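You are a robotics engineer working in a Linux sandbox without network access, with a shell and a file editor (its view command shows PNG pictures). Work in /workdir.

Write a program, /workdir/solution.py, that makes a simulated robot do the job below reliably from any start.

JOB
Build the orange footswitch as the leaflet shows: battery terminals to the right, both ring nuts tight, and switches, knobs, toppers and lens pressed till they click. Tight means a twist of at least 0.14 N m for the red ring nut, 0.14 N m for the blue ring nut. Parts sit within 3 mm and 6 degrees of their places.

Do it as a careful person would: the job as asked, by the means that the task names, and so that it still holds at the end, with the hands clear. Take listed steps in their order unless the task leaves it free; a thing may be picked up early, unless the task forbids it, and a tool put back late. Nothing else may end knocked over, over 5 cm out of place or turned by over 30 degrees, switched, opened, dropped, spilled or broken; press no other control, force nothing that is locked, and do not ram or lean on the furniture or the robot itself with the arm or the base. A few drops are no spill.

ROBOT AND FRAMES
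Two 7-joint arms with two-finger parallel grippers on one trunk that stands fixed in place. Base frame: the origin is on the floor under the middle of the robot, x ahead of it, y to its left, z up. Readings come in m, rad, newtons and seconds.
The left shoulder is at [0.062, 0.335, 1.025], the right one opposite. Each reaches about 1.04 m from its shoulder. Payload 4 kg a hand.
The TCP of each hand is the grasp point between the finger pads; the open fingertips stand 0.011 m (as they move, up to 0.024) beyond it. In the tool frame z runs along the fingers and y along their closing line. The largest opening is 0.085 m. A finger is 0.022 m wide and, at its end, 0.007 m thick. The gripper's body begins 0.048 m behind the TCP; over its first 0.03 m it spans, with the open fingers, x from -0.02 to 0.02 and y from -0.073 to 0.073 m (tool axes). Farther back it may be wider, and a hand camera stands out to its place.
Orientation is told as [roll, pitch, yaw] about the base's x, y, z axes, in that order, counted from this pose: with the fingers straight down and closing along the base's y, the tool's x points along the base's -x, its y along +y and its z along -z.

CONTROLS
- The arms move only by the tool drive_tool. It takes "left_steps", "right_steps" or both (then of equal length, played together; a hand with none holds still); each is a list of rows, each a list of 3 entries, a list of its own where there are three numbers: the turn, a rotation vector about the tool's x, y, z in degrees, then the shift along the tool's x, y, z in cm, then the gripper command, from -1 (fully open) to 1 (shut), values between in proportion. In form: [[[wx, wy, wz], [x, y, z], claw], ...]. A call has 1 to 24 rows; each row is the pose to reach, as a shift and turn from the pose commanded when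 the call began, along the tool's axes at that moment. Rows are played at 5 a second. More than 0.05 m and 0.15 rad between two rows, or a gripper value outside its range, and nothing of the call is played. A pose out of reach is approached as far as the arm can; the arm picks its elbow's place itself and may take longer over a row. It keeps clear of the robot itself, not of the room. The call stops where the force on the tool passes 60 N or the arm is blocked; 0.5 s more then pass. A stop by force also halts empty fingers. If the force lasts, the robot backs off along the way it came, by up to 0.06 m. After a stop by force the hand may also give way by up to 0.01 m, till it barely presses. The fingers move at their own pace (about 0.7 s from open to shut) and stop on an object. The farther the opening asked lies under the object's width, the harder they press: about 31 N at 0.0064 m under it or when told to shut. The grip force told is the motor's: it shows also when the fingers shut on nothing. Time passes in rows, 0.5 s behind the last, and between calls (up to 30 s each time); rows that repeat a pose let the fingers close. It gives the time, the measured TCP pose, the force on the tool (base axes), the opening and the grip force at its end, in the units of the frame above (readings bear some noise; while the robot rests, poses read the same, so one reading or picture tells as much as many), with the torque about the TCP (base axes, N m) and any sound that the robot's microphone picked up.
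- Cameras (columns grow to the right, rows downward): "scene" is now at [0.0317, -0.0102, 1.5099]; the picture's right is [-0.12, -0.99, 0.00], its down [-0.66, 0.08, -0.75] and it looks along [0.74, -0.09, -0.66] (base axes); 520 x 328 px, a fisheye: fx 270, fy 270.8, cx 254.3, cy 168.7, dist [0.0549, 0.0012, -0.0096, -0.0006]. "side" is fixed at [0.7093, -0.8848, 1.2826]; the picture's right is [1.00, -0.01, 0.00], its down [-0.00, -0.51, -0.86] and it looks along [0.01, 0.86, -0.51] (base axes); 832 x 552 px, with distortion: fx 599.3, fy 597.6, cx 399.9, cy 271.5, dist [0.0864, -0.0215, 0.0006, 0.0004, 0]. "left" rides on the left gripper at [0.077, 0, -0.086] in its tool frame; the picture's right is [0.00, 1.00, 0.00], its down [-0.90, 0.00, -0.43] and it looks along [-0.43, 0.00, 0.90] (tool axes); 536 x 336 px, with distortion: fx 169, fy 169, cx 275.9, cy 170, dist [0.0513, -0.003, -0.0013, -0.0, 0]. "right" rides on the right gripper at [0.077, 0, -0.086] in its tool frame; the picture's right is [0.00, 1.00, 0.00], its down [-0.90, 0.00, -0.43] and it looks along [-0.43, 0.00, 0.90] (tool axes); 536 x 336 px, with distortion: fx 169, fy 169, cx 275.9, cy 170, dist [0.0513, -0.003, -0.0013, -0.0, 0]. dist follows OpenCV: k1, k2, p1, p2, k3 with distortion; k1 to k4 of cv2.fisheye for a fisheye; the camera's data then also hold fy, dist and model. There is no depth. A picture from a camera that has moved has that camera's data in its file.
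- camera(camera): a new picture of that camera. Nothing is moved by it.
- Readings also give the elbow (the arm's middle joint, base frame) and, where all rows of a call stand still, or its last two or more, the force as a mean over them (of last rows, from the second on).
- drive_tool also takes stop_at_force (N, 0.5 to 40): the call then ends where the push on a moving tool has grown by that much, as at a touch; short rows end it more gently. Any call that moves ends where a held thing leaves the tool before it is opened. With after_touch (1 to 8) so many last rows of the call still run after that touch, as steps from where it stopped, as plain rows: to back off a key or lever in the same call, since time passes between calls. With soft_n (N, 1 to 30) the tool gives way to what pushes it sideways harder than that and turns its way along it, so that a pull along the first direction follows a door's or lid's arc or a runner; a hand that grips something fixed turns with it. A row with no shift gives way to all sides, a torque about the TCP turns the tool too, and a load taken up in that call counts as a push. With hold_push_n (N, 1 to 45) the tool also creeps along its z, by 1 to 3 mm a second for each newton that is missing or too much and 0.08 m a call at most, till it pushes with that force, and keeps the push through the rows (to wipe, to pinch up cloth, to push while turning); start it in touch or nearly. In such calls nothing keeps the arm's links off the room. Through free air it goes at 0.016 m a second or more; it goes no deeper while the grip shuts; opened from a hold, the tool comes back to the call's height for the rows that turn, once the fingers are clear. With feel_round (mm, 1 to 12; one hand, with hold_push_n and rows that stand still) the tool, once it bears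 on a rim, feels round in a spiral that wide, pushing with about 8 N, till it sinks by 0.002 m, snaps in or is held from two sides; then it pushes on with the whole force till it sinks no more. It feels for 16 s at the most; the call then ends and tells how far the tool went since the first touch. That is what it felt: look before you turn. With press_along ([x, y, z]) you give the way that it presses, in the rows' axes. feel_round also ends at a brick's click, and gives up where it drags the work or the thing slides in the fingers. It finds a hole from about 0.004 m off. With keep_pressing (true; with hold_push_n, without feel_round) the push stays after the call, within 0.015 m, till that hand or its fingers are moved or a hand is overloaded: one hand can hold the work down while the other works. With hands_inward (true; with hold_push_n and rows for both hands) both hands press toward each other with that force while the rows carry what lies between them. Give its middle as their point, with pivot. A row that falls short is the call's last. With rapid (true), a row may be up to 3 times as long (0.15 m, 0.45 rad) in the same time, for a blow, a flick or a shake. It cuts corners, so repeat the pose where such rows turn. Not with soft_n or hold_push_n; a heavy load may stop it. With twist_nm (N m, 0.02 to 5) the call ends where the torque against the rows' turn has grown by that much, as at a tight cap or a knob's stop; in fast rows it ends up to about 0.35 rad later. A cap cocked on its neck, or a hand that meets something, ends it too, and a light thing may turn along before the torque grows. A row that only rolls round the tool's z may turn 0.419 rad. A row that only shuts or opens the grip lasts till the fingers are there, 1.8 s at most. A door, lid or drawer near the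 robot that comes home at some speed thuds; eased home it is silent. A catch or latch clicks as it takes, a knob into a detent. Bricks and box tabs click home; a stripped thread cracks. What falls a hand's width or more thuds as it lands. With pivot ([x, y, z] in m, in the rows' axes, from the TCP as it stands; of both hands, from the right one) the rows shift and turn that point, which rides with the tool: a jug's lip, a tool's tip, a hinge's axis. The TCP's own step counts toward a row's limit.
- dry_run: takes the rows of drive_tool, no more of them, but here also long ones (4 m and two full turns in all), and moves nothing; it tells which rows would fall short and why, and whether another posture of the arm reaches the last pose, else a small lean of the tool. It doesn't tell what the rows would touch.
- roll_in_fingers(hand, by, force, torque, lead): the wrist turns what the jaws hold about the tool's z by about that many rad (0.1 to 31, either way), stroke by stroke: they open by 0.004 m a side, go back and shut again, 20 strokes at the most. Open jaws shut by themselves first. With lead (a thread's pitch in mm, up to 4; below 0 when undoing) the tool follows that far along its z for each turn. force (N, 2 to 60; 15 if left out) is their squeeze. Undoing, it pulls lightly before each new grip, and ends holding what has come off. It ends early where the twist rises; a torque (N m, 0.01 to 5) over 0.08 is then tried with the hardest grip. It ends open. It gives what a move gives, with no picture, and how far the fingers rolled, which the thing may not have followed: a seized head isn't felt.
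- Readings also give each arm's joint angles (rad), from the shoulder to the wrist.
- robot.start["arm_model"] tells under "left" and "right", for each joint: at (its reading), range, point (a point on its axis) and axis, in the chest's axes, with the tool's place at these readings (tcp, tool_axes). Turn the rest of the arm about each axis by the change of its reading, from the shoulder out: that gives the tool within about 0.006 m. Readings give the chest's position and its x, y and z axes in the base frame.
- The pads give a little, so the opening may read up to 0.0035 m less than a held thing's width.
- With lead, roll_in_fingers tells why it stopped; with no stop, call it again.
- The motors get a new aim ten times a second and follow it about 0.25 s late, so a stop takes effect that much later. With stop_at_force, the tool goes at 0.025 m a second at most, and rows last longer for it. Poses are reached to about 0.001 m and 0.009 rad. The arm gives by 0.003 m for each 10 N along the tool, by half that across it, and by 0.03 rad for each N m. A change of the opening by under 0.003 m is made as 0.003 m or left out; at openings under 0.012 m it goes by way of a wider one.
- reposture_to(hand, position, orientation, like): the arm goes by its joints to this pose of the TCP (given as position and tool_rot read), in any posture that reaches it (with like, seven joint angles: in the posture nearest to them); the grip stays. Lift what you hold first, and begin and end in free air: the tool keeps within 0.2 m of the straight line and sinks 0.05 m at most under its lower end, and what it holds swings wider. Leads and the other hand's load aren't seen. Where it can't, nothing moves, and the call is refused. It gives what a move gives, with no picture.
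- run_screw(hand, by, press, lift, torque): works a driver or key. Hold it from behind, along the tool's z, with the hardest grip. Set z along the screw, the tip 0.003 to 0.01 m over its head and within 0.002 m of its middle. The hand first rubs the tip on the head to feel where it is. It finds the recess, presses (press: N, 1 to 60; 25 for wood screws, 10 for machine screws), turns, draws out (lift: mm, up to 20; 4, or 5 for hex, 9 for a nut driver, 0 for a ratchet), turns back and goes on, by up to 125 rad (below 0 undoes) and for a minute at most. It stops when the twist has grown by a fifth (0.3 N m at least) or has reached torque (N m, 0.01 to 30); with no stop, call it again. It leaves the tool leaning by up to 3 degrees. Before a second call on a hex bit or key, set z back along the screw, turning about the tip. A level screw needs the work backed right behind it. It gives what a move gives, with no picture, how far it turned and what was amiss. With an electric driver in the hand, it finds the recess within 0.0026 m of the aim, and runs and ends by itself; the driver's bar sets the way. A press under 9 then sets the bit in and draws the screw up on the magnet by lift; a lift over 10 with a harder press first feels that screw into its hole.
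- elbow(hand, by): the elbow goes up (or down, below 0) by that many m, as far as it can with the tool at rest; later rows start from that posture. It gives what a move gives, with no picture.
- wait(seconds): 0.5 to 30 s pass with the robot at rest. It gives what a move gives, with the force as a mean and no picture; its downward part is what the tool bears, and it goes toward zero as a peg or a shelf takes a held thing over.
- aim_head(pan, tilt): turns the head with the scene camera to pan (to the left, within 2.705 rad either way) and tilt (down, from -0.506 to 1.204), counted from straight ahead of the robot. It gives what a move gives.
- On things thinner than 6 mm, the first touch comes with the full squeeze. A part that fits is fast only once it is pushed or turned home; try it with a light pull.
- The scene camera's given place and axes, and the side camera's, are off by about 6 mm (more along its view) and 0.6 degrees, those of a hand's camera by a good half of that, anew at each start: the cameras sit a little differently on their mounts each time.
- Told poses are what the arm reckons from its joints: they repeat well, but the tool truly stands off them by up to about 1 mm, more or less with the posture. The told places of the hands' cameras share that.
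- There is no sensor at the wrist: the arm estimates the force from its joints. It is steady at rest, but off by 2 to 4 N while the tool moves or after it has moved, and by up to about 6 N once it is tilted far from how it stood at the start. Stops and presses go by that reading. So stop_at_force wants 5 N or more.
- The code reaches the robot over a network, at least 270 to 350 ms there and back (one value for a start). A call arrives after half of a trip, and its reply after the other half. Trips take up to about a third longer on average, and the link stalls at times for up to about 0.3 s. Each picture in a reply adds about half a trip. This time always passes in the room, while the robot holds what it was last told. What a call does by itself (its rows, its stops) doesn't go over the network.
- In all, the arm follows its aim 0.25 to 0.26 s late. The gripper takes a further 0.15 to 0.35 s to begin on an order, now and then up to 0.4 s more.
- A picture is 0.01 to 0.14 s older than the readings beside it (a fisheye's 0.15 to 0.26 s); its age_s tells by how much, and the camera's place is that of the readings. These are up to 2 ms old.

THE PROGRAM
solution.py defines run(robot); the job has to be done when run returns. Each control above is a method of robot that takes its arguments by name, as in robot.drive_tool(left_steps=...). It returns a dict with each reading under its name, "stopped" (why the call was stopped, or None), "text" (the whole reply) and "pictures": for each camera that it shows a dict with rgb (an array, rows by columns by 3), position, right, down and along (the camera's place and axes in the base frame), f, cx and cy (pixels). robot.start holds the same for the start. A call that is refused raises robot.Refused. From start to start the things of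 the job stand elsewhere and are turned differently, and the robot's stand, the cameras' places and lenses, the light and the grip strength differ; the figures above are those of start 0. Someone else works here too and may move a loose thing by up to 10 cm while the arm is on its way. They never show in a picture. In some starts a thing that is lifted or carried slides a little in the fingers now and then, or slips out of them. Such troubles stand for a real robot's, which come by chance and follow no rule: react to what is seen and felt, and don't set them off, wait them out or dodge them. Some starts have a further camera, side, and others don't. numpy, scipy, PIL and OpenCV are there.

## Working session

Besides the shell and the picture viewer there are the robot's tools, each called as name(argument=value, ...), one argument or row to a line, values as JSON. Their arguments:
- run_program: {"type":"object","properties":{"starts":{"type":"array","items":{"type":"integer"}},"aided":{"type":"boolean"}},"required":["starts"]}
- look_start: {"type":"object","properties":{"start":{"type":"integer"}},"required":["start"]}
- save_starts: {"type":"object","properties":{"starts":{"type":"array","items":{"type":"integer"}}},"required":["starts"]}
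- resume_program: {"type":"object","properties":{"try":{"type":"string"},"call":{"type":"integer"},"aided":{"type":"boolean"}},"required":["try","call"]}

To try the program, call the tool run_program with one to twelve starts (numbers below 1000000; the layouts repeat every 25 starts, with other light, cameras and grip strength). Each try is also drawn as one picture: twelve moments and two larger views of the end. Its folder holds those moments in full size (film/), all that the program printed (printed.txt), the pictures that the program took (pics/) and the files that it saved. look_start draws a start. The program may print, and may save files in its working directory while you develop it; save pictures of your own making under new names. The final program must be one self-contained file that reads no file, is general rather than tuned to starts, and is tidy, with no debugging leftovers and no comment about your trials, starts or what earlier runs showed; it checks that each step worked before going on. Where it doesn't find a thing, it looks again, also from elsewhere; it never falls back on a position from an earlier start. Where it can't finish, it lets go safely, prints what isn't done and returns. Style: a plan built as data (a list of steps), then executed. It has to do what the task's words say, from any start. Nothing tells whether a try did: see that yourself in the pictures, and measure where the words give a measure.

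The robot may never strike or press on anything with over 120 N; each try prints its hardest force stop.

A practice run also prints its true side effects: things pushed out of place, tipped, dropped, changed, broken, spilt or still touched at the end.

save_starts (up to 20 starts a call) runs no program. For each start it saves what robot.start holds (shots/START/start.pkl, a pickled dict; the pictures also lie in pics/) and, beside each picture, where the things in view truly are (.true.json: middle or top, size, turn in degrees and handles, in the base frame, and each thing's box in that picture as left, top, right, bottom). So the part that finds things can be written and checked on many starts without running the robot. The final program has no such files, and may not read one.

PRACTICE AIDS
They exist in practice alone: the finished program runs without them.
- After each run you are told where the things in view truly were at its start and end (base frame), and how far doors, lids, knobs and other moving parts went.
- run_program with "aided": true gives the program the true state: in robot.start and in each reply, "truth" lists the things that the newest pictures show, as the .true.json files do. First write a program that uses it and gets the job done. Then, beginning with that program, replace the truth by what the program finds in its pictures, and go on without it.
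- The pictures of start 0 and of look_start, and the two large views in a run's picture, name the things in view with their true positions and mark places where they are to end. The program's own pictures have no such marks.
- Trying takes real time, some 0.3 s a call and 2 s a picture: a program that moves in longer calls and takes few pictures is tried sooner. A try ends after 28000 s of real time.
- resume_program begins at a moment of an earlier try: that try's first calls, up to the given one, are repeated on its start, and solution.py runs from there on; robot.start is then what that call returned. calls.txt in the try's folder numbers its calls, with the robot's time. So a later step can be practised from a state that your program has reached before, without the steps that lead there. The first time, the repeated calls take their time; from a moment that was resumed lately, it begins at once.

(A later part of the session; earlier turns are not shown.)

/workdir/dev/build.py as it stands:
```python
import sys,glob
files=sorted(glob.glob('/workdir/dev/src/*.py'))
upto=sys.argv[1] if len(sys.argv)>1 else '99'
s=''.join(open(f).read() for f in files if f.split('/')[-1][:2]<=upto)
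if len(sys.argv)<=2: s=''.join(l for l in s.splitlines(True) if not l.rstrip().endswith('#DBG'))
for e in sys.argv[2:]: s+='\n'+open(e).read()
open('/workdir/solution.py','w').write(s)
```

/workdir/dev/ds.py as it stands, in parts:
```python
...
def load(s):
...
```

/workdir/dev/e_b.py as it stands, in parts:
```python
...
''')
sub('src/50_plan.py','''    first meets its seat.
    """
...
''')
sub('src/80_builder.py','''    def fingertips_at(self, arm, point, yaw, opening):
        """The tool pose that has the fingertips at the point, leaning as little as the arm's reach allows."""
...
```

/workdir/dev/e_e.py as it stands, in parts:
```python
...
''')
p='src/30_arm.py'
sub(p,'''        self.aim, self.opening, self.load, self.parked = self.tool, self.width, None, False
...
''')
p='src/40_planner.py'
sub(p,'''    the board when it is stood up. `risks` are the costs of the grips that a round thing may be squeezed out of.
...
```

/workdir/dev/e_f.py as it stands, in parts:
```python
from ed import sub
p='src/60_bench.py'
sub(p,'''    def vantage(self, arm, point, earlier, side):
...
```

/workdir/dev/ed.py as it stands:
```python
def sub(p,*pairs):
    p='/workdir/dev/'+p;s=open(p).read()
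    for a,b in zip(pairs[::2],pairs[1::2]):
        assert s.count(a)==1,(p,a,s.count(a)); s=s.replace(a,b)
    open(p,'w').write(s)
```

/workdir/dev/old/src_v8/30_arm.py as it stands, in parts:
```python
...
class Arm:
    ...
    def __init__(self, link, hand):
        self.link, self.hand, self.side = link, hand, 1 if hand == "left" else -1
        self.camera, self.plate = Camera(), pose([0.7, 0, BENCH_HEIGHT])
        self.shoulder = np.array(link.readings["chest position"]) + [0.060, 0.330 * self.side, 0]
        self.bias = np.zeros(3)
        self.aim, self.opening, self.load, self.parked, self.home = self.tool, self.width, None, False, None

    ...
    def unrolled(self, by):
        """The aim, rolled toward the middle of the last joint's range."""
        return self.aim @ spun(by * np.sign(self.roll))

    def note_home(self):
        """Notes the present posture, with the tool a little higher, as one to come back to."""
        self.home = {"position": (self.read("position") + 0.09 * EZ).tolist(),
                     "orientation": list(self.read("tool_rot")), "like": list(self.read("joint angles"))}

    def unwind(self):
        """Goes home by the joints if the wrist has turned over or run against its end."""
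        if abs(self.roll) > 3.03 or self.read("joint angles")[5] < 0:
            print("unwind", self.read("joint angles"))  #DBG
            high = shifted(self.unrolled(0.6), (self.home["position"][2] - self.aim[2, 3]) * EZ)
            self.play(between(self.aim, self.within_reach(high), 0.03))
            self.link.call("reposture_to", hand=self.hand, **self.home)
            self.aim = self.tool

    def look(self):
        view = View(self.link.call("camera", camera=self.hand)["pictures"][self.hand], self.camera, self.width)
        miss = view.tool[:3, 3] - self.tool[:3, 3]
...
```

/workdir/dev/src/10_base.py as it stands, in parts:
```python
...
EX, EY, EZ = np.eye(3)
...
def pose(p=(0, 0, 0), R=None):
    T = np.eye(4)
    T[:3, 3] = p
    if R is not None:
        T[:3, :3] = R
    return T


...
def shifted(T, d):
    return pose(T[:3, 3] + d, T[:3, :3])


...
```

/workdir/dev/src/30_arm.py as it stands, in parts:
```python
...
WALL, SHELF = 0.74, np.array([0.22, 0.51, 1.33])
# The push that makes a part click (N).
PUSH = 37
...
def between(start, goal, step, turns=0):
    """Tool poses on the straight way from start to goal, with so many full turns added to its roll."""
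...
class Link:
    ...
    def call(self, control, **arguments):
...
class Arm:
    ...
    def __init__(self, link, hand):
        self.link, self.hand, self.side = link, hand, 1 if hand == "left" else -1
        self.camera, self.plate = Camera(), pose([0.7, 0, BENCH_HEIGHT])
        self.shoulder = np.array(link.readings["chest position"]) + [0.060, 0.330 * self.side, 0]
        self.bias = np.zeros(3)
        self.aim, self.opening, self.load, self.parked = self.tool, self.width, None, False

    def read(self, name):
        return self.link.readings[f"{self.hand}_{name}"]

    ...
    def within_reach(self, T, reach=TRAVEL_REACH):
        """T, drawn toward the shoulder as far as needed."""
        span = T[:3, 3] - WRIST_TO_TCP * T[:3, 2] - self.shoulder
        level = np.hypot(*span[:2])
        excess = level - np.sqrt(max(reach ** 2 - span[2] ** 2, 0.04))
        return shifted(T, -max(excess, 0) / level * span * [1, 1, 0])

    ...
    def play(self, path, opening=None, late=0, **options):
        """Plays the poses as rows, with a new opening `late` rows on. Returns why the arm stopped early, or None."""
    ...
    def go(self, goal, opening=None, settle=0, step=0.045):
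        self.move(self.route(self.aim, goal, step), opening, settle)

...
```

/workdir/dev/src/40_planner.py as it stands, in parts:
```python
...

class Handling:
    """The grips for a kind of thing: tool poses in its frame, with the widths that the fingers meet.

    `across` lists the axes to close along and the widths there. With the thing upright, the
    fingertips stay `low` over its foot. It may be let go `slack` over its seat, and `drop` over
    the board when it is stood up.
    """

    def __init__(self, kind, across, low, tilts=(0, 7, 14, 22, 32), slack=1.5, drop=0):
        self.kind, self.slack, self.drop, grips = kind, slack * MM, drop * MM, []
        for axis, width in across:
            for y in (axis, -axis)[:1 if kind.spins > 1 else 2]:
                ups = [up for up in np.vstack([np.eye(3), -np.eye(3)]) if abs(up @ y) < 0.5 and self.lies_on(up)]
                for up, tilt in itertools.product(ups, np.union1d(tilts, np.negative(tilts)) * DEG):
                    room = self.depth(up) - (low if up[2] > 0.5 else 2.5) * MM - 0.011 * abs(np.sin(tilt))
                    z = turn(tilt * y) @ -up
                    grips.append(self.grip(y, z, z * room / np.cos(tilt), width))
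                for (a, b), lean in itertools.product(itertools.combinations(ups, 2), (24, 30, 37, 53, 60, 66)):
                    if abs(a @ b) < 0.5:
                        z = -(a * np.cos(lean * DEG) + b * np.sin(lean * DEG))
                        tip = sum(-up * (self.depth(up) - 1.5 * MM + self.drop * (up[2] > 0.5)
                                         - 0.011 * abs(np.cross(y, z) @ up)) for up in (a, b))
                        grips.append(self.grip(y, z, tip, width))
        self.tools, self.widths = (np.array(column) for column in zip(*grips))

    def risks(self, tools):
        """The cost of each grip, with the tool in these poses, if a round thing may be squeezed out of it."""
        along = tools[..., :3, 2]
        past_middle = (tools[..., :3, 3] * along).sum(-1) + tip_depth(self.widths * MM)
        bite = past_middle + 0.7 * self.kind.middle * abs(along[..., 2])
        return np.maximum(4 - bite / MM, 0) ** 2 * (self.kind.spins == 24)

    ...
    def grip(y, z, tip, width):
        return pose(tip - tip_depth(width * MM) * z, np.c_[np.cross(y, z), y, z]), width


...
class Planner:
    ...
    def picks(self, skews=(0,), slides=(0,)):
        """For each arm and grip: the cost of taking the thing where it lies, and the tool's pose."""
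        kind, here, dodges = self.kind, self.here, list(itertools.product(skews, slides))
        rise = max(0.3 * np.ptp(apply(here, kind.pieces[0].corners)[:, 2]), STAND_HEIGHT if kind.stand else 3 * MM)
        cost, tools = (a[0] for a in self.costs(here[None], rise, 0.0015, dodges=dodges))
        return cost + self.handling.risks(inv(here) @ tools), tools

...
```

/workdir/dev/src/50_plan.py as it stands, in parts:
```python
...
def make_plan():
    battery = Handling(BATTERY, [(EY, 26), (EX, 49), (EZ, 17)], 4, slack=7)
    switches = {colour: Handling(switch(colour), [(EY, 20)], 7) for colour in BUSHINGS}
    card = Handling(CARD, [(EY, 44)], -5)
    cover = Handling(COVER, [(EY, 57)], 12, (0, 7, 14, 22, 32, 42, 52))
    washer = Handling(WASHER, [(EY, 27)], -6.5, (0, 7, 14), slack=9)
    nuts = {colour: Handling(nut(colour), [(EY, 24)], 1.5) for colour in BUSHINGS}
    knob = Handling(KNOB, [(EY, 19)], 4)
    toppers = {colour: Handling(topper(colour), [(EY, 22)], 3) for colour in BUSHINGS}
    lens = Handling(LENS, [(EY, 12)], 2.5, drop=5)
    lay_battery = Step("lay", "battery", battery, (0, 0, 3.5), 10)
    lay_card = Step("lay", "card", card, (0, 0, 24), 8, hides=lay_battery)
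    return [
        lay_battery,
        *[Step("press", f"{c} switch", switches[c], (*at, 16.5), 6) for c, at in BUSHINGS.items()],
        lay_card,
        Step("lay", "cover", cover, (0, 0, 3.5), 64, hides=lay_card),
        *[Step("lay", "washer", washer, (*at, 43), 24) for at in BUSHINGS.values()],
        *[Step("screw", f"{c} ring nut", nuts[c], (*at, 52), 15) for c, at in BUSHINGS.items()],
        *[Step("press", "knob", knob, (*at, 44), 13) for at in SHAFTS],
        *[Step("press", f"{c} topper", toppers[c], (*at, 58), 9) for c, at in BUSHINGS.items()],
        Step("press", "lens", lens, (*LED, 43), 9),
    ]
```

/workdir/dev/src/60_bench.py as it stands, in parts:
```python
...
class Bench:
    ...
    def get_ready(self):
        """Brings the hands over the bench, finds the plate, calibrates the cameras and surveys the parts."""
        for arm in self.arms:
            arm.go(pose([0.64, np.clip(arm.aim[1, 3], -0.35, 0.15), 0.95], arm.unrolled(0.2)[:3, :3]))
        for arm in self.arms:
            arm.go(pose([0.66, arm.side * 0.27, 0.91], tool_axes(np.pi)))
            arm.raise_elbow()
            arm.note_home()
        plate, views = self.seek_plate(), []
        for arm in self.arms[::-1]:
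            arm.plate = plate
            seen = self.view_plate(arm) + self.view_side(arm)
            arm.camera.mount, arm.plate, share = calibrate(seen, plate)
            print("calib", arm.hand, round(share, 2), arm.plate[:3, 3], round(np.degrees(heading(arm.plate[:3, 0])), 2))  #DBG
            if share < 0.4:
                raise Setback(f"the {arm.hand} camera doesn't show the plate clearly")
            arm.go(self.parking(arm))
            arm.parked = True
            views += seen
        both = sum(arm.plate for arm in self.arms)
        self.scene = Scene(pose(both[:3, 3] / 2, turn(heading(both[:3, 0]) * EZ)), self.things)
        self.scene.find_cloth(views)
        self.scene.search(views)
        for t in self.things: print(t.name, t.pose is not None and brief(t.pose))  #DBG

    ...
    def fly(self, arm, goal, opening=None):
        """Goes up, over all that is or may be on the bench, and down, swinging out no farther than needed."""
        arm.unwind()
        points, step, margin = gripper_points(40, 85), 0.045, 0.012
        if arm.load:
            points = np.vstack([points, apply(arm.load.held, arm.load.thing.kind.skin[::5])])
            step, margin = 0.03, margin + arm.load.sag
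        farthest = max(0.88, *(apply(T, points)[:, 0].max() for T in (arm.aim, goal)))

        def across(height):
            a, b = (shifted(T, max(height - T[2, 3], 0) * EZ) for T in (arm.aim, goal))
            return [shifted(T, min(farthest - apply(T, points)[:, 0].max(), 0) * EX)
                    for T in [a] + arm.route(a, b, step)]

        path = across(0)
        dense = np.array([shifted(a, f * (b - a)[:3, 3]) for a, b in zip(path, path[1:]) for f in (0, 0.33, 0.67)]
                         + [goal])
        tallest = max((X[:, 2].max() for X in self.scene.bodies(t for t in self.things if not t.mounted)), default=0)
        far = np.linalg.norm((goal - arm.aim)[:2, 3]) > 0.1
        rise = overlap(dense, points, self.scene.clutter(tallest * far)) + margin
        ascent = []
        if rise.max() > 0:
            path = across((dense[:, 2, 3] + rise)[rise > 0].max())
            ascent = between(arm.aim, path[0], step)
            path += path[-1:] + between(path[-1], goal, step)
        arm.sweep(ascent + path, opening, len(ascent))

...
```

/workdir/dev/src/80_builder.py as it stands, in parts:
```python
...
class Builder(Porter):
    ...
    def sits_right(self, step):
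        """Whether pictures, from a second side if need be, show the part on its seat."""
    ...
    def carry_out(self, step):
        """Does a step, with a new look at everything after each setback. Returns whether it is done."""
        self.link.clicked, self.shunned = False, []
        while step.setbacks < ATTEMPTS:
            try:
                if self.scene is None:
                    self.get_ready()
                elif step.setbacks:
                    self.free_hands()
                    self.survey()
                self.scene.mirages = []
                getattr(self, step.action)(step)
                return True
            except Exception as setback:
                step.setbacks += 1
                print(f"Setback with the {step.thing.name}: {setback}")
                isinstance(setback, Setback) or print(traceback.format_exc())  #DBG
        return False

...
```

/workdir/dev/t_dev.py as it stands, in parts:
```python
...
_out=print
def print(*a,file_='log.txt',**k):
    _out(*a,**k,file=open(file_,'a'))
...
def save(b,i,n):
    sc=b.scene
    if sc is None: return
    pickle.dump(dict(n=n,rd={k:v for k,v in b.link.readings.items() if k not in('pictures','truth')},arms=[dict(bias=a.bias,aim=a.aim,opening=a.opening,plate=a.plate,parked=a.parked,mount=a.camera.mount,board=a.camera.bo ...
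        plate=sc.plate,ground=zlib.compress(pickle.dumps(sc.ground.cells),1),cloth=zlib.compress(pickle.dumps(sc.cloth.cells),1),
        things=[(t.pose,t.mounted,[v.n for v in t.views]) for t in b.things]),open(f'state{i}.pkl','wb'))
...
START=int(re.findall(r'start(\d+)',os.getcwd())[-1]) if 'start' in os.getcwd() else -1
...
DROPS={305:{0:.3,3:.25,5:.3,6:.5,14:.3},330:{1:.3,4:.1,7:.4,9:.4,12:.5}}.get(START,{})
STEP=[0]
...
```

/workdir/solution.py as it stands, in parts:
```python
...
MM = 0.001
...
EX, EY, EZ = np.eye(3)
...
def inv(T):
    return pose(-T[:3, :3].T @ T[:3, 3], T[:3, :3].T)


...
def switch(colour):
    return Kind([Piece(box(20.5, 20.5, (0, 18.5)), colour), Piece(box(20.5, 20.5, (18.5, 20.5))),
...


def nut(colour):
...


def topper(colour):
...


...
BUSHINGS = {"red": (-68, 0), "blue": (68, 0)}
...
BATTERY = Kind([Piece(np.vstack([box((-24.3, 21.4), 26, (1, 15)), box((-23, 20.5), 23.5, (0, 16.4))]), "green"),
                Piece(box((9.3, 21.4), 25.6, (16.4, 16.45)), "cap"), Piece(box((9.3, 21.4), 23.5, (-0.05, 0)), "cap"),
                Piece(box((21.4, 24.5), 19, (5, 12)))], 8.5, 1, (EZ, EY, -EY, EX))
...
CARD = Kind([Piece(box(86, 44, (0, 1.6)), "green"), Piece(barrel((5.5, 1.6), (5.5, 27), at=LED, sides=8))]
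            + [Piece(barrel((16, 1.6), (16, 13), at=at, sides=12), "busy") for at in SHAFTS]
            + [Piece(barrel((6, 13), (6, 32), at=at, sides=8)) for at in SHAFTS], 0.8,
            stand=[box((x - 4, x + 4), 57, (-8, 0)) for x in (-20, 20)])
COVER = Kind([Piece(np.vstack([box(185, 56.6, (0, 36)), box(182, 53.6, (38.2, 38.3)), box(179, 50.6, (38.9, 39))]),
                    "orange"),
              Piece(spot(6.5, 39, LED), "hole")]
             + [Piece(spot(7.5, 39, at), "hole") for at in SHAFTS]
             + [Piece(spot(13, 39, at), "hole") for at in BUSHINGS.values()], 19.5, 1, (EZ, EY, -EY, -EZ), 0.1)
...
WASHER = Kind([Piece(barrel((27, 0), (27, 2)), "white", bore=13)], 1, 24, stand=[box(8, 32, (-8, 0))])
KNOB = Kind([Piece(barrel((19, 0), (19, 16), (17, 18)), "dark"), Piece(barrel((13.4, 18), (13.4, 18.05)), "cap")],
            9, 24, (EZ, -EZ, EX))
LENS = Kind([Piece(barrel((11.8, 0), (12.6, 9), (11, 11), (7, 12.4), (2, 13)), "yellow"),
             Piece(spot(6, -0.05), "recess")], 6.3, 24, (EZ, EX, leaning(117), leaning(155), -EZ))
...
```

```bash
cd /workdir/dev; cp old/solution_036.py ../solution.py; ls ../runs/039_start11003/pics ../runs | tail -14; cat src/15_shapes.py
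```

```text
037_start11005
037_start11006
037_start11007
037_start11008
037_start11009
037_start11010
037_start11011
039_start11003

../runs/039_start11003/pics:
379_left.json
379_left.png
380_side.json
380_side.png


# ------------------------------------------------------------------ the shapes of things (mm)

class Piece:
    """A convex piece of a thing. It has a colour, or is known by its fine detail ("busy"), or is neither."""

    def __init__(self, corners, colour=None, bore=0):
        self.corners, self.colour, self.bore = corners, colour, bore


class Kind:
    """A rigid shape, upright as it goes into the footswitch, with its origin `middle` over its foot.

    It looks the same after each of `spins` turns about its z. `rests` are the ways it can lie, each
    given by the direction in it that then points up. It counts as upright unless
    another rest scores better by `steady`. Some things are supplied on a `stand`.
    """

    def __init__(self, pieces, middle=0.0, spins=1, rests=(EZ,), steady=0.02, stand=()):
        self.middle, self.spins, self.steady = middle * MM, spins, steady
        self.rests = [unit(up) for up in rests]
        self.stand = [corners - self.middle * EZ for corners in stand]
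        self.pieces = [Piece(p.corners - self.middle * EZ, p.colour, p.bore) for p in pieces]
        self.colour = pieces[0].colour
        self.corners = np.vstack([p.corners for p in self.pieces])
        self.radius = np.linalg.norm(self.corners, axis=1).max()
        self.bores = [[barrel((p.bore, z / MM)) for z in (p.corners[:, 2].min(), p.corners[:, 2].max())]
                      if p.bore else [] for p in self.pieces]

    def skin(self):
        return np.vstack([skin(p.corners, max(2 * MM, self.radius / 25)) for p in self.pieces])

    def apart(self, P, Q):
        """The angle between two poses of the shape, leaving out the turns that make no difference."""
        M = P[:3, :3].T @ Q[:3, :3]
        spin = np.arctan2(M[1, 0] - M[0, 1], M[0, 0] + M[1, 1])
        return np.hypot(angle(M[:, 2], EZ), wrap(spin, 2 * np.pi / self.spins))

    def lowest(self, R):
        return (self.corners @ R[2]).min()


def leaning(degrees):
    return np.array([np.sin(degrees * DEG), 0, np.cos(degrees * DEG)])


def spot(diameter, z, at=(0, 0)):
    return barrel((diameter, z), (diameter, z + 0.05), at=at, sides=12)


def switch(colour):
    return Kind([Piece(box(20.5, 20.5, (0, 18.5)), colour), Piece(box(20.5, 20.5, (18.5, 20.5))),
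                 Piece(barrel((11.5, 20.5), (11.5, 35), sides=12), "busy"),
                 Piece(barrel((9, 35), (9, 50), sides=12), "busy")], 10.25, 4, (EZ, EX))


def nut(colour):
    return Kind([Piece(barrel((23.7, 0), (23.7, 8)), colour, bore=12)], 4, 24, (EZ, EX))


def topper(colour):
    return Kind([Piece(barrel((21.6, 8), (21.6, 10.5), (20, 11.5)), colour), Piece(barrel((20, 0), (20, 8)), colour),
                 Piece(spot(11, -0.05), "recess")], 6, 24, (EZ, -EZ, leaning(80)))


SHAFTS = [(-28, 8), (0, 8), (28, 8)]
BUSHINGS = {"red": (-68, 0), "blue": (68, 0)}
LED = (0, -14)

BATTERY = Kind([Piece(np.vstack([box((-24.3, 21.4), 26, (1, 15)), box((-23, 20.5), 23.5, (0, 16.4))]), "green"),
                Piece(box((9.3, 21.4), 25.6, (16.4, 16.45)), "cap"), Piece(box((9.3, 21.4), 23.5, (-0.05, 0)), "cap"),
                Piece(box((21.4, 24.5), 19, (5, 12)))], 8.5, 1, (EZ, EY, -EY, EX))
WIDE_TERMINAL = barrel((7, 22), at=(6.35, 0))[:, [2, 0, 1]]
CARD = Kind([Piece(box(86, 44, (0, 1.6)), "green"), Piece(barrel((5.5, 1.6), (5.5, 27), at=LED, sides=8))]
            + [Piece(barrel((16, 1.6), (16, 13), at=at, sides=12), "busy") for at in SHAFTS]
            + [Piece(barrel((6, 13), (6, 32), at=at, sides=8)) for at in SHAFTS], 0.8,
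            stand=[box((x - 4, x + 4), 57, (-8, 0)) for x in (-20, 20)])
COVER = Kind([Piece(np.vstack([box(185, 56.6, (0, 36)), box(182, 53.6, (38.2, 38.3)), box(179, 50.6, (38.9, 39))]),
                    "orange"),
              Piece(spot(6.5, 39, LED), "hole")]
             + [Piece(spot(7.5, 39, at), "hole") for at in SHAFTS]
             + [Piece(spot(13, 39, at), "hole") for at in BUSHINGS.values()], 19.5, 1, (EZ, EY, -EY, -EZ), 0.1)
LID = Kind(COVER.pieces[:1])
WASHER = Kind([Piece(barrel((27, 0), (27, 2)), "white", bore=13)], 1, 24, stand=[box(8, 32, (-8, 0))])
KNOB = Kind([Piece(barrel((19, 0), (19, 16), (17, 18)), "dark"), Piece(barrel((13.4, 18), (13.4, 18.05)), "cap")],
            9, 24, (EZ, -EZ, EX))
LENS = Kind([Piece(barrel((11.8, 0), (12.6, 9), (11, 11), (7, 12.4), (2, 13)), "yellow"),
             Piece(spot(6, -0.05), "recess")], 6.3, 24, (EZ, EX, leaning(117), leaning(155), -EZ))
PLATE = Kind([Piece(box((x - 14, x + 14), 28, (4, 21)), colour) for colour, (x, _) in BUSHINGS.items()])

# Fixed things around the plate, in its frame: x to the right, y away from the robot, z over the board.
TABLE_DROP, TABLE_FRONT, STAND_HEIGHT = 12 * MM, -209 * MM, 8 * MM
BOARD = box((-405, 400), (-148, 132), (-12, 0))
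FIXTURES = ([box(206, 72, (0, 3))] + [piece.corners for piece in PLATE.pieces]
            + [box(sorted((76 * side, 115 * side)), 96, (0, 9)) for side in (1, -1)]
            + [box(sorted((12 * side, 27 * side)), 33, (0, 13)) for side in (1, -1)]
            + [barrel((8, 0), (8, 31 if y < 0 else 24), at=(x, y), sides=8) for x in (-36, 36) for y in (-14.5, 14.5)])
```

```bash
cd /workdir/dev; python3 - <<'E'
import cv2,numpy as np,json
from PIL import Image
d='/workdir/runs/039_start11003/pics/'
a=np.array(Image.open(d+'379_left.png').convert('RGB'))[130:330,176:376]
j=json.load(open(d+'380_side.json'));X=np.array([.696,0,.8])-j['position']
c=np.array([X@j['right'],X@j['down']])/(X@j['along'])*j['f']+[j['cx'],j['cy']];c=c.astype(int)
b=np.array(Image.open(d+'380_side.png').convert('RGB'))[c[1]-45:c[1]+45,c[0]-45:c[0]+45]
Image.fromarray(np.hstack([cv2.resize(a,(600,600),interpolation=cv2.INTER_CUBIC),cv2.resize(b,(600,600),interpolation=cv2.INTER_CUBIC)])).save('a.png')
E
grep -n "def tip_depth" -A22 src/*.py
```

```text
src/20_vision.py:11:def tip_depth(width):
src/20_vision.py-12-    """How far the fingertips stand beyond the TCP at this opening."""
src/20_vision.py-13-    return np.sqrt(0.05715 ** 2 - (width / 2 - 0.0055) ** 2) - 0.0329
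src/20_vision.py-14-
src/20_vision.py-15-
src/20_vision.py-16-def finger_bodies(width):
src/20_vision.py-17-    """Convex bodies that enclose the two fingers and the palm, in the tool frame."""
src/20_vision.py-18-    w, tip = width / 2 / MM, tip_depth(width) / MM
src/20_vision.py-19-    one = [box(22, (w, w + 7.5), (tip - 38, tip)),
src/20_vision.py-20-           box(16, (w, w + 15), (tip - 45, tip - 12)),
src/20_vision.py-21-           np.vstack([box(36, (w + 1, w + 22), (tip - 52, tip - 37)), box(39, (6, 22), (-85, -75)),
src/20_vision.py-22-                      box(28, (w + 20, w + 32), (tip - 62, tip - 45)), box(28, (30, 64), (-95, -65))])]
src/20_vision.py-23-    return one + [b * [1, -1, 1] for b in one] + [box(40, 76, (-95, -48))]
src/20_vision.py-24-
src/20_vision.py-25-
src/20_vision.py-26-def pads(width):
src/20_vision.py-27-    """The two finger pads as a shape in the tool frame; only their inner edges and tips show clearly."""
src/20_vision.py-28-    w, tip = width / 2 / MM + 0.1, tip_depth(width) / MM + 0.9
src/20_vision.py-29-    a = np.radians([0, 30, 60, 90])
src/20_vision.py-30-    corner = np.c_[5.7 + 5.3 * np.cos(a), tip - 5.3 + 5.3 * np.sin(a)]
src/20_vision.py-31-    x, z = np.vstack([[[11, tip - 25]], corner, corner[::-1] * [-1, 1], [[-11, tip - 25]]]).T
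src/20_vision.py-32-    kind = Kind([Piece(np.vstack([np.c_[x, np.full(10, side * y), z] for y in (w, w + 6)]) * MM, "finger")
src/20_vision.py-33-                 for side in (1, -1)])
```

View /workdir/dev/a.png

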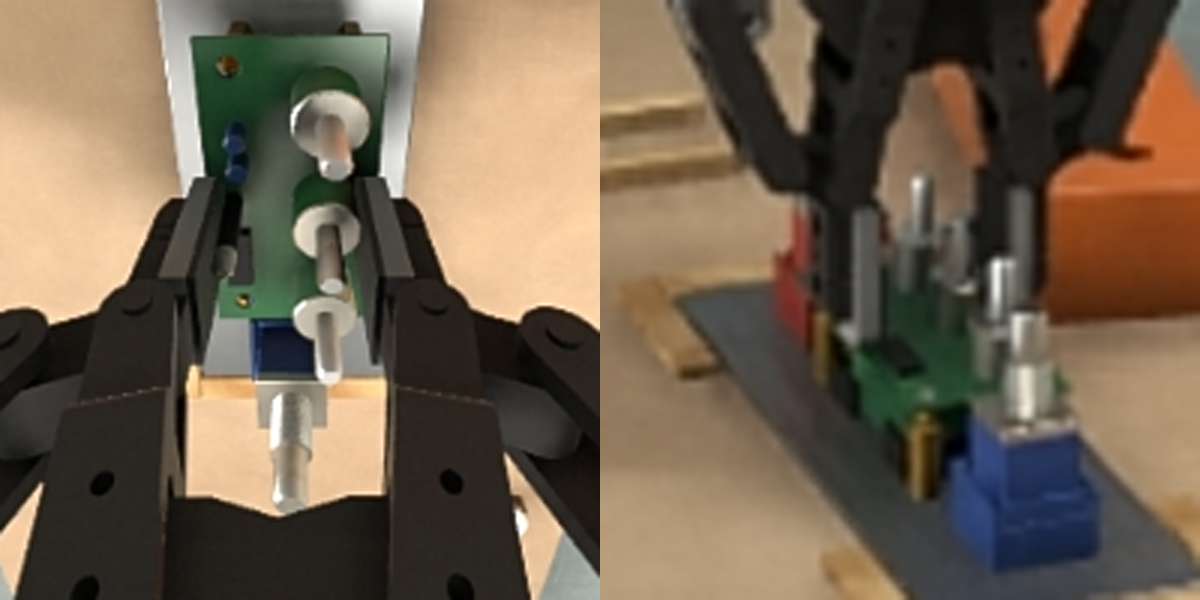

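```bash
cd /workdir/dev; python3 - <<'E'
from ed import sub
sub('src/30_arm.py',
'''# The push that makes a part click (N).''',
'''# The joint angles of either arm, roughly, with its elbow up, its fingers down and no joint near its end.
EASY_POSTURE = [0, 0.7, 0, 1.2, 0, 1.2, 0]
# The push that makes a part click (N).''',
'''self.aim, self.opening, self.load, self.parked, self.home = self.tool, self.width, None, False, None''',
'''self.aim, self.opening, self.load, self.parked = self.tool, self.width, None, False''',
'''    def note_home(self):
        """Notes the present posture, with the tool a little higher, as one to come back to."""
        self.home = {"position": (self.read("position") + 0.09 * EZ).tolist(),
                     "orientation": list(self.read("tool_rot")), "like": list(self.read("joint angles"))}

    def unwind(self):
        """Goes home by the joints if the wrist has turned over or run against its end."""
        if abs(self.roll) > 3.03 or self.read("joint angles")[5] < 0:
            print("unwind", self.read("joint angles"))  #DBG
            high = shifted(self.unrolled(0.6), (self.home["position"][2] - self.aim[2, 3]) * EZ)
            self.play(between(self.aim, self.within_reach(high), 0.03))
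            self.link.call("reposture_to", hand=self.hand, **self.home)
            self.aim = self.tool
''',
'''    def unwind(self):
        """Goes by the joints into an easy posture high over the bench, if the shoulder or the wrist is
        turned over or a joint has run against its end."""
        joints, home = np.array(self.read("joint angles")), [0.6, self.side * 0.27, 1.0]
        if abs(joints).max() > 3.03 or min(joints[1], joints[5]) < 0:
            print("unwind", self.read("joint angles"))  #DBG
            high = shifted(self.unrolled(0.6), max(home[2] - self.aim[2, 3], 0) * EZ)
            self.play(between(self.aim, self.within_reach(high), 0.03))
            self.link.call("reposture_to", hand=self.hand, position=home, orientation=[0, 0, np.pi], like=EASY_POSTURE)
            self.aim = self.tool
''')
sub('src/60_bench.py',
'''        for arm in self.arms:
            arm.go(pose([0.64, np.clip''',
'''        for arm in self.arms:
            arm.unwind()
        for arm in self.arms:
            arm.go(pose([0.64, np.clip''',
'''            arm.note_home()
''','''            arm.unwind()
''')
E
grep -n "home" src/*.py t_dev.py; python3 - <<'E'
import pickle,glob,numpy as np
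np.set_printoptions(suppress=True,linewidth=200,precision=3)
S=[pickle.load(open(f,'rb')) for f in glob.glob('/workdir/shots/*/start.pkl')]
for h in('left','right'):
    P=np.array([s[h+'_position'] for s in S]);print(h,P.min(0),P.max(0))
print(min(s['left_position'][1]-s['right_position'][1] for s in S))
E
ls -d ../runs/*start305 ../runs/*start330; for d in ../runs/*start305; do grep -n "=====\|Setback\|^grip" $d/log.txt | sed -n '/card/,/ring nut/p' | cut -c1-110; done; cat x1.py | head -30
```

```text
src/30_arm.py:42:    """The robot, its latest readings, and whether the last telling sound was that of a part clicking home."""
src/30_arm.py:235:        joints, home = np.array(self.read("joint angles")), [0.6, self.side * 0.27, 1.0]
src/30_arm.py:238:            high = shifted(self.unrolled(0.6), max(home[2] - self.aim[2, 3], 0) * EZ)
src/30_arm.py:240:            self.link.call("reposture_to", hand=self.hand, position=home, orientation=[0, 0, np.pi], like=EASY_POSTURE)
src/60_bench.py:41:            home = arm.aim
src/60_bench.py:47:            arm.go(home)
left [0.332 0.045 0.994] [0.54  0.61  1.149]
right [ 0.262 -0.711  0.995] [ 0.551 -0.156  1.103]
0.2958
../runs/018_start305
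../runs/018_start330
../runs/023_start305
../runs/023_start330
129:===== 3 card call 244 clock 543.2 real 674 cpu 41
135:grip 43.9 [-0.1  0.   0.1] [0.  0.8 0. ]
136:Setback injected at (0.684,0.054,0.826) 270/14/0
137:Setback with the card: the card slipped in the fingers
155:grip 43.9 [ 0.1 -0.   0.3] [0.  0.1 0. ]
164:===== 4 cover call 304 clock 675.5 real 822 cpu 50
170:grip 58.0 [ 0.  0. -0.] [ 0.  -0.1  0. ]
178:===== 5 washer call 328 clock 734.5 real 891 cpu 51
184:grip 26.0 [0.1 0.  0. ] [ 0. -1.  0.]
185:Setback injected at (0.756,-0.267,0.824) 166/7/0
186:Setback with the washer: the washer slipped in the fingers
202:grip 26.8 [-0. -0.  0.] [0. 1. 0.]
211:===== 6 washer call 392 clock 863.7 real 1028 cpu 57
217:grip 25.5 [-0.1  0.  -0. ] [ 0.  -0.3  0. ]
218:Setback injected at (0.740,-0.230,0.824) 198/7/0
219:Setback with the washer: the washer slipped in the fingers
234:Setback with the washer: no way to move the washer was found
257:Setback with the washer: no way to move the washer was found
271:Setback with the washer: no way to move the washer was found
285:Setback with the washer: no way to move the washer was found
308:Setback with the washer: no way to move the washer was found
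309:===== end call 607 clock 1321.0 real 1432 cpu 87
111:===== 3 card call 214 clock 470.6 real 825 cpu 44
120:grip 43.9 [ 0. -0. -0.] [ 0.  -0.3  0. ]
121:Setback injected at (0.684,0.053,0.826) 270/14/0
122:Setback with the card: the card slipped in the fingers
143:grip 43.9 [-0.1  0.  -0.1] [ 0.  -0.4  0. ]
152:===== 4 cover call 282 clock 621.0 real 1016 cpu 54
161:grip 58.0 [ 0.2  0.  -0.1] [ 0. -0.  0.]
169:===== 5 washer call 308 clock 685.1 real 1105 cpu 56
175:grip 26.0 [ 0.4 -0.   0. ] [ 0.  -0.1  0. ]
176:Setback injected at (0.756,-0.267,0.824) 165/7/0
177:Setback with the washer: the washer slipped in the fingers
193:grip 25.5 [ 0.1 -0.  -0. ] [ 0.  -0.5  0. ]
202:===== 6 washer call 372 clock 813.8 real 1266 cpu 61
208:grip 25.5 [-0. -0. -0.] [ 0.  -0.3  0. ]
209:Setback injected at (0.739,-0.230,0.824) 196/7/0
210:Setback with the washer: the washer slipped in the fingers
225:grip 24.7 [ 0. -0. -0.] [0. 0. 0.]
236:===== 7 red ring nut call 433 clock 934.2 real 1433 cpu 67
def extra(b,plan):
    step=min((s for s in plan if s.thing.kind is KNOB),key=lambda s:s.thing.pose[2,3])
    for s in plan:
        if s.thing.kind is KNOB and s is not step: s.thing.mounted=True
    for n in range(3):
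        try:
            if n: b.free_hands();b.survey()
            m=b.bring(step);print('got',m.arm.hand);_out('got it at attempt',n);break
        except Setback as e: print('Setback',e)
```

```bash
cd /workdir/dev; python3 - <<'E'
from ed import sub
sub('src/40_planner.py',
'''class Handling:
    """The grips for a kind of thing: tool poses in its frame, with the widths that the fingers meet.

    `across` lists the axes to close along and the widths there. With the thing upright, the
    fingertips stay `low` over its foot. It may be let go `slack` over its seat, and `drop` over
    the board when it is stood up.
    """

    def __init__(self, kind, across, low, tilts=(0, 7, 14, 22, 32), slack=1.5, drop=0):
        self.kind, self.slack, self.drop, grips = kind, slack * MM, drop * MM, []
        for axis, width in across:
''',
'''# A way to close the fingers on a thing: along which axis, on what width, how far over its foot the fingertips
# stay when it is upright (mm), and what it costs if it is only the second choice.
Pinch = collections.namedtuple("Pinch", "axis width low handicap", defaults=[0])


class Handling:
    """The grips for a kind of thing: tool poses in its frame, with the widths that the fingers meet.

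    The thing may be let go `slack` over its seat, and `drop` over the board when it is stood up.
    """

    def __init__(self, kind, *pinches, tilts=(0, 7, 14, 22, 32), slack=1.5, drop=0):
        self.kind, self.slack, self.drop, grips = kind, slack * MM, drop * MM, []
        for axis, width, low, handicap in pinches:
''',
'''grips.append(self.grip(y, z, z * room / np.cos(tilt), width))''','''grips.append((self.grip(y, z, z * room / np.cos(tilt), width), width, handicap))''',
'''grips.append(self.grip(y, z, tip, width))''','''grips.append((self.grip(y, z, tip, width), width, handicap))''',
'''self.tools, self.widths = (np''','''self.tools, self.widths, self.handicaps = (np''',
'''np.c_[np.cross(y, z), y, z]), width
''','''np.c_[np.cross(y, z), y, z])
''',
'''return cost + self.handling.risks(inv(here) @ tools), tools''','''return cost + self.handling.risks(inv(here) @ tools) + self.handling.handicaps, tools''')
sub('src/50_plan.py',
'''    battery = Handling(BATTERY, [(EY, 26), (EX, 49), (EZ, 17)], 4, slack=7)
    switches = {colour: Handling(switch(colour), [(EY, 20)], 7) for colour in BUSHINGS}
    card = Handling(CARD, [(EY, 44)], -5)
    cover = Handling(COVER, [(EY, 57)], 12, (0, 7, 14, 22, 32, 42, 52))
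    washer = Handling(WASHER, [(EY, 27)], -6.5, (0, 7, 14), slack=9)
    nuts = {colour: Handling(nut(colour), [(EY, 24)], 1.5) for colour in BUSHINGS}
    knob = Handling(KNOB, [(EY, 19)], 4)
    toppers = {colour: Handling(topper(colour), [(EY, 22)], 3) for colour in BUSHINGS}
    lens = Handling(LENS, [(EY, 12)], 2.5, drop=5)
''',
'''    battery = Handling(BATTERY, Pinch(EY, 26, 4), Pinch(EX, 49, 4), Pinch(EZ, 17, 4), slack=7)
    switches = {colour: Handling(switch(colour), Pinch(EY, 20, 7)) for colour in BUSHINGS}
    # The card is held by its edges, or by the parts on it where the fingertips can't get well under the edges.
    card = Handling(CARD, Pinch(EY, 44, -5), Pinch(EY, 33, 7, handicap=1.5))
    cover = Handling(COVER, Pinch(EY, 57, 12), tilts=(0, 7, 14, 22, 32, 42, 52))
    washer = Handling(WASHER, Pinch(EY, 27, -6.5), tilts=(0, 7, 14), slack=9)
    nuts = {colour: Handling(nut(colour), Pinch(EY, 24, 1.5)) for colour in BUSHINGS}
    knob = Handling(KNOB, Pinch(EY, 19, 4))
    toppers = {colour: Handling(topper(colour), Pinch(EY, 22, 3)) for colour in BUSHINGS}
    lens = Handling(LENS, Pinch(EY, 12, 2.5), drop=5)
''')
sub('src/80_builder.py',
'''                step.setbacks += 1
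''','''                step.setbacks += 1
                self.shunned += [arm.load.origin for arm in self.arms if arm.load and step.setbacks > 1]
''')
E
cat > x1.py <<'E'
def extra(b,plan):
    step=plan[3];step.hides=None;STEP[0]=3;step.action='place'
    for f in {0:(.15,.4),1:(.25,.1),2:(.2,.3)}[START%3]:
        DROPS[3]=f;step.setbacks=0;print('===== drop',f)
        ok=b.carry_out(step);_out(ok,step.setbacks,ok and b.sits_right(step))
E
python3 build.py 89 t_dev.py x1.py; printf "RESUME=None\nUPTO=0\n" >> ../solution.py; python3 -m pyflakes ../solution.py | head
```

```text
python3.13: No module named pyflakes
```

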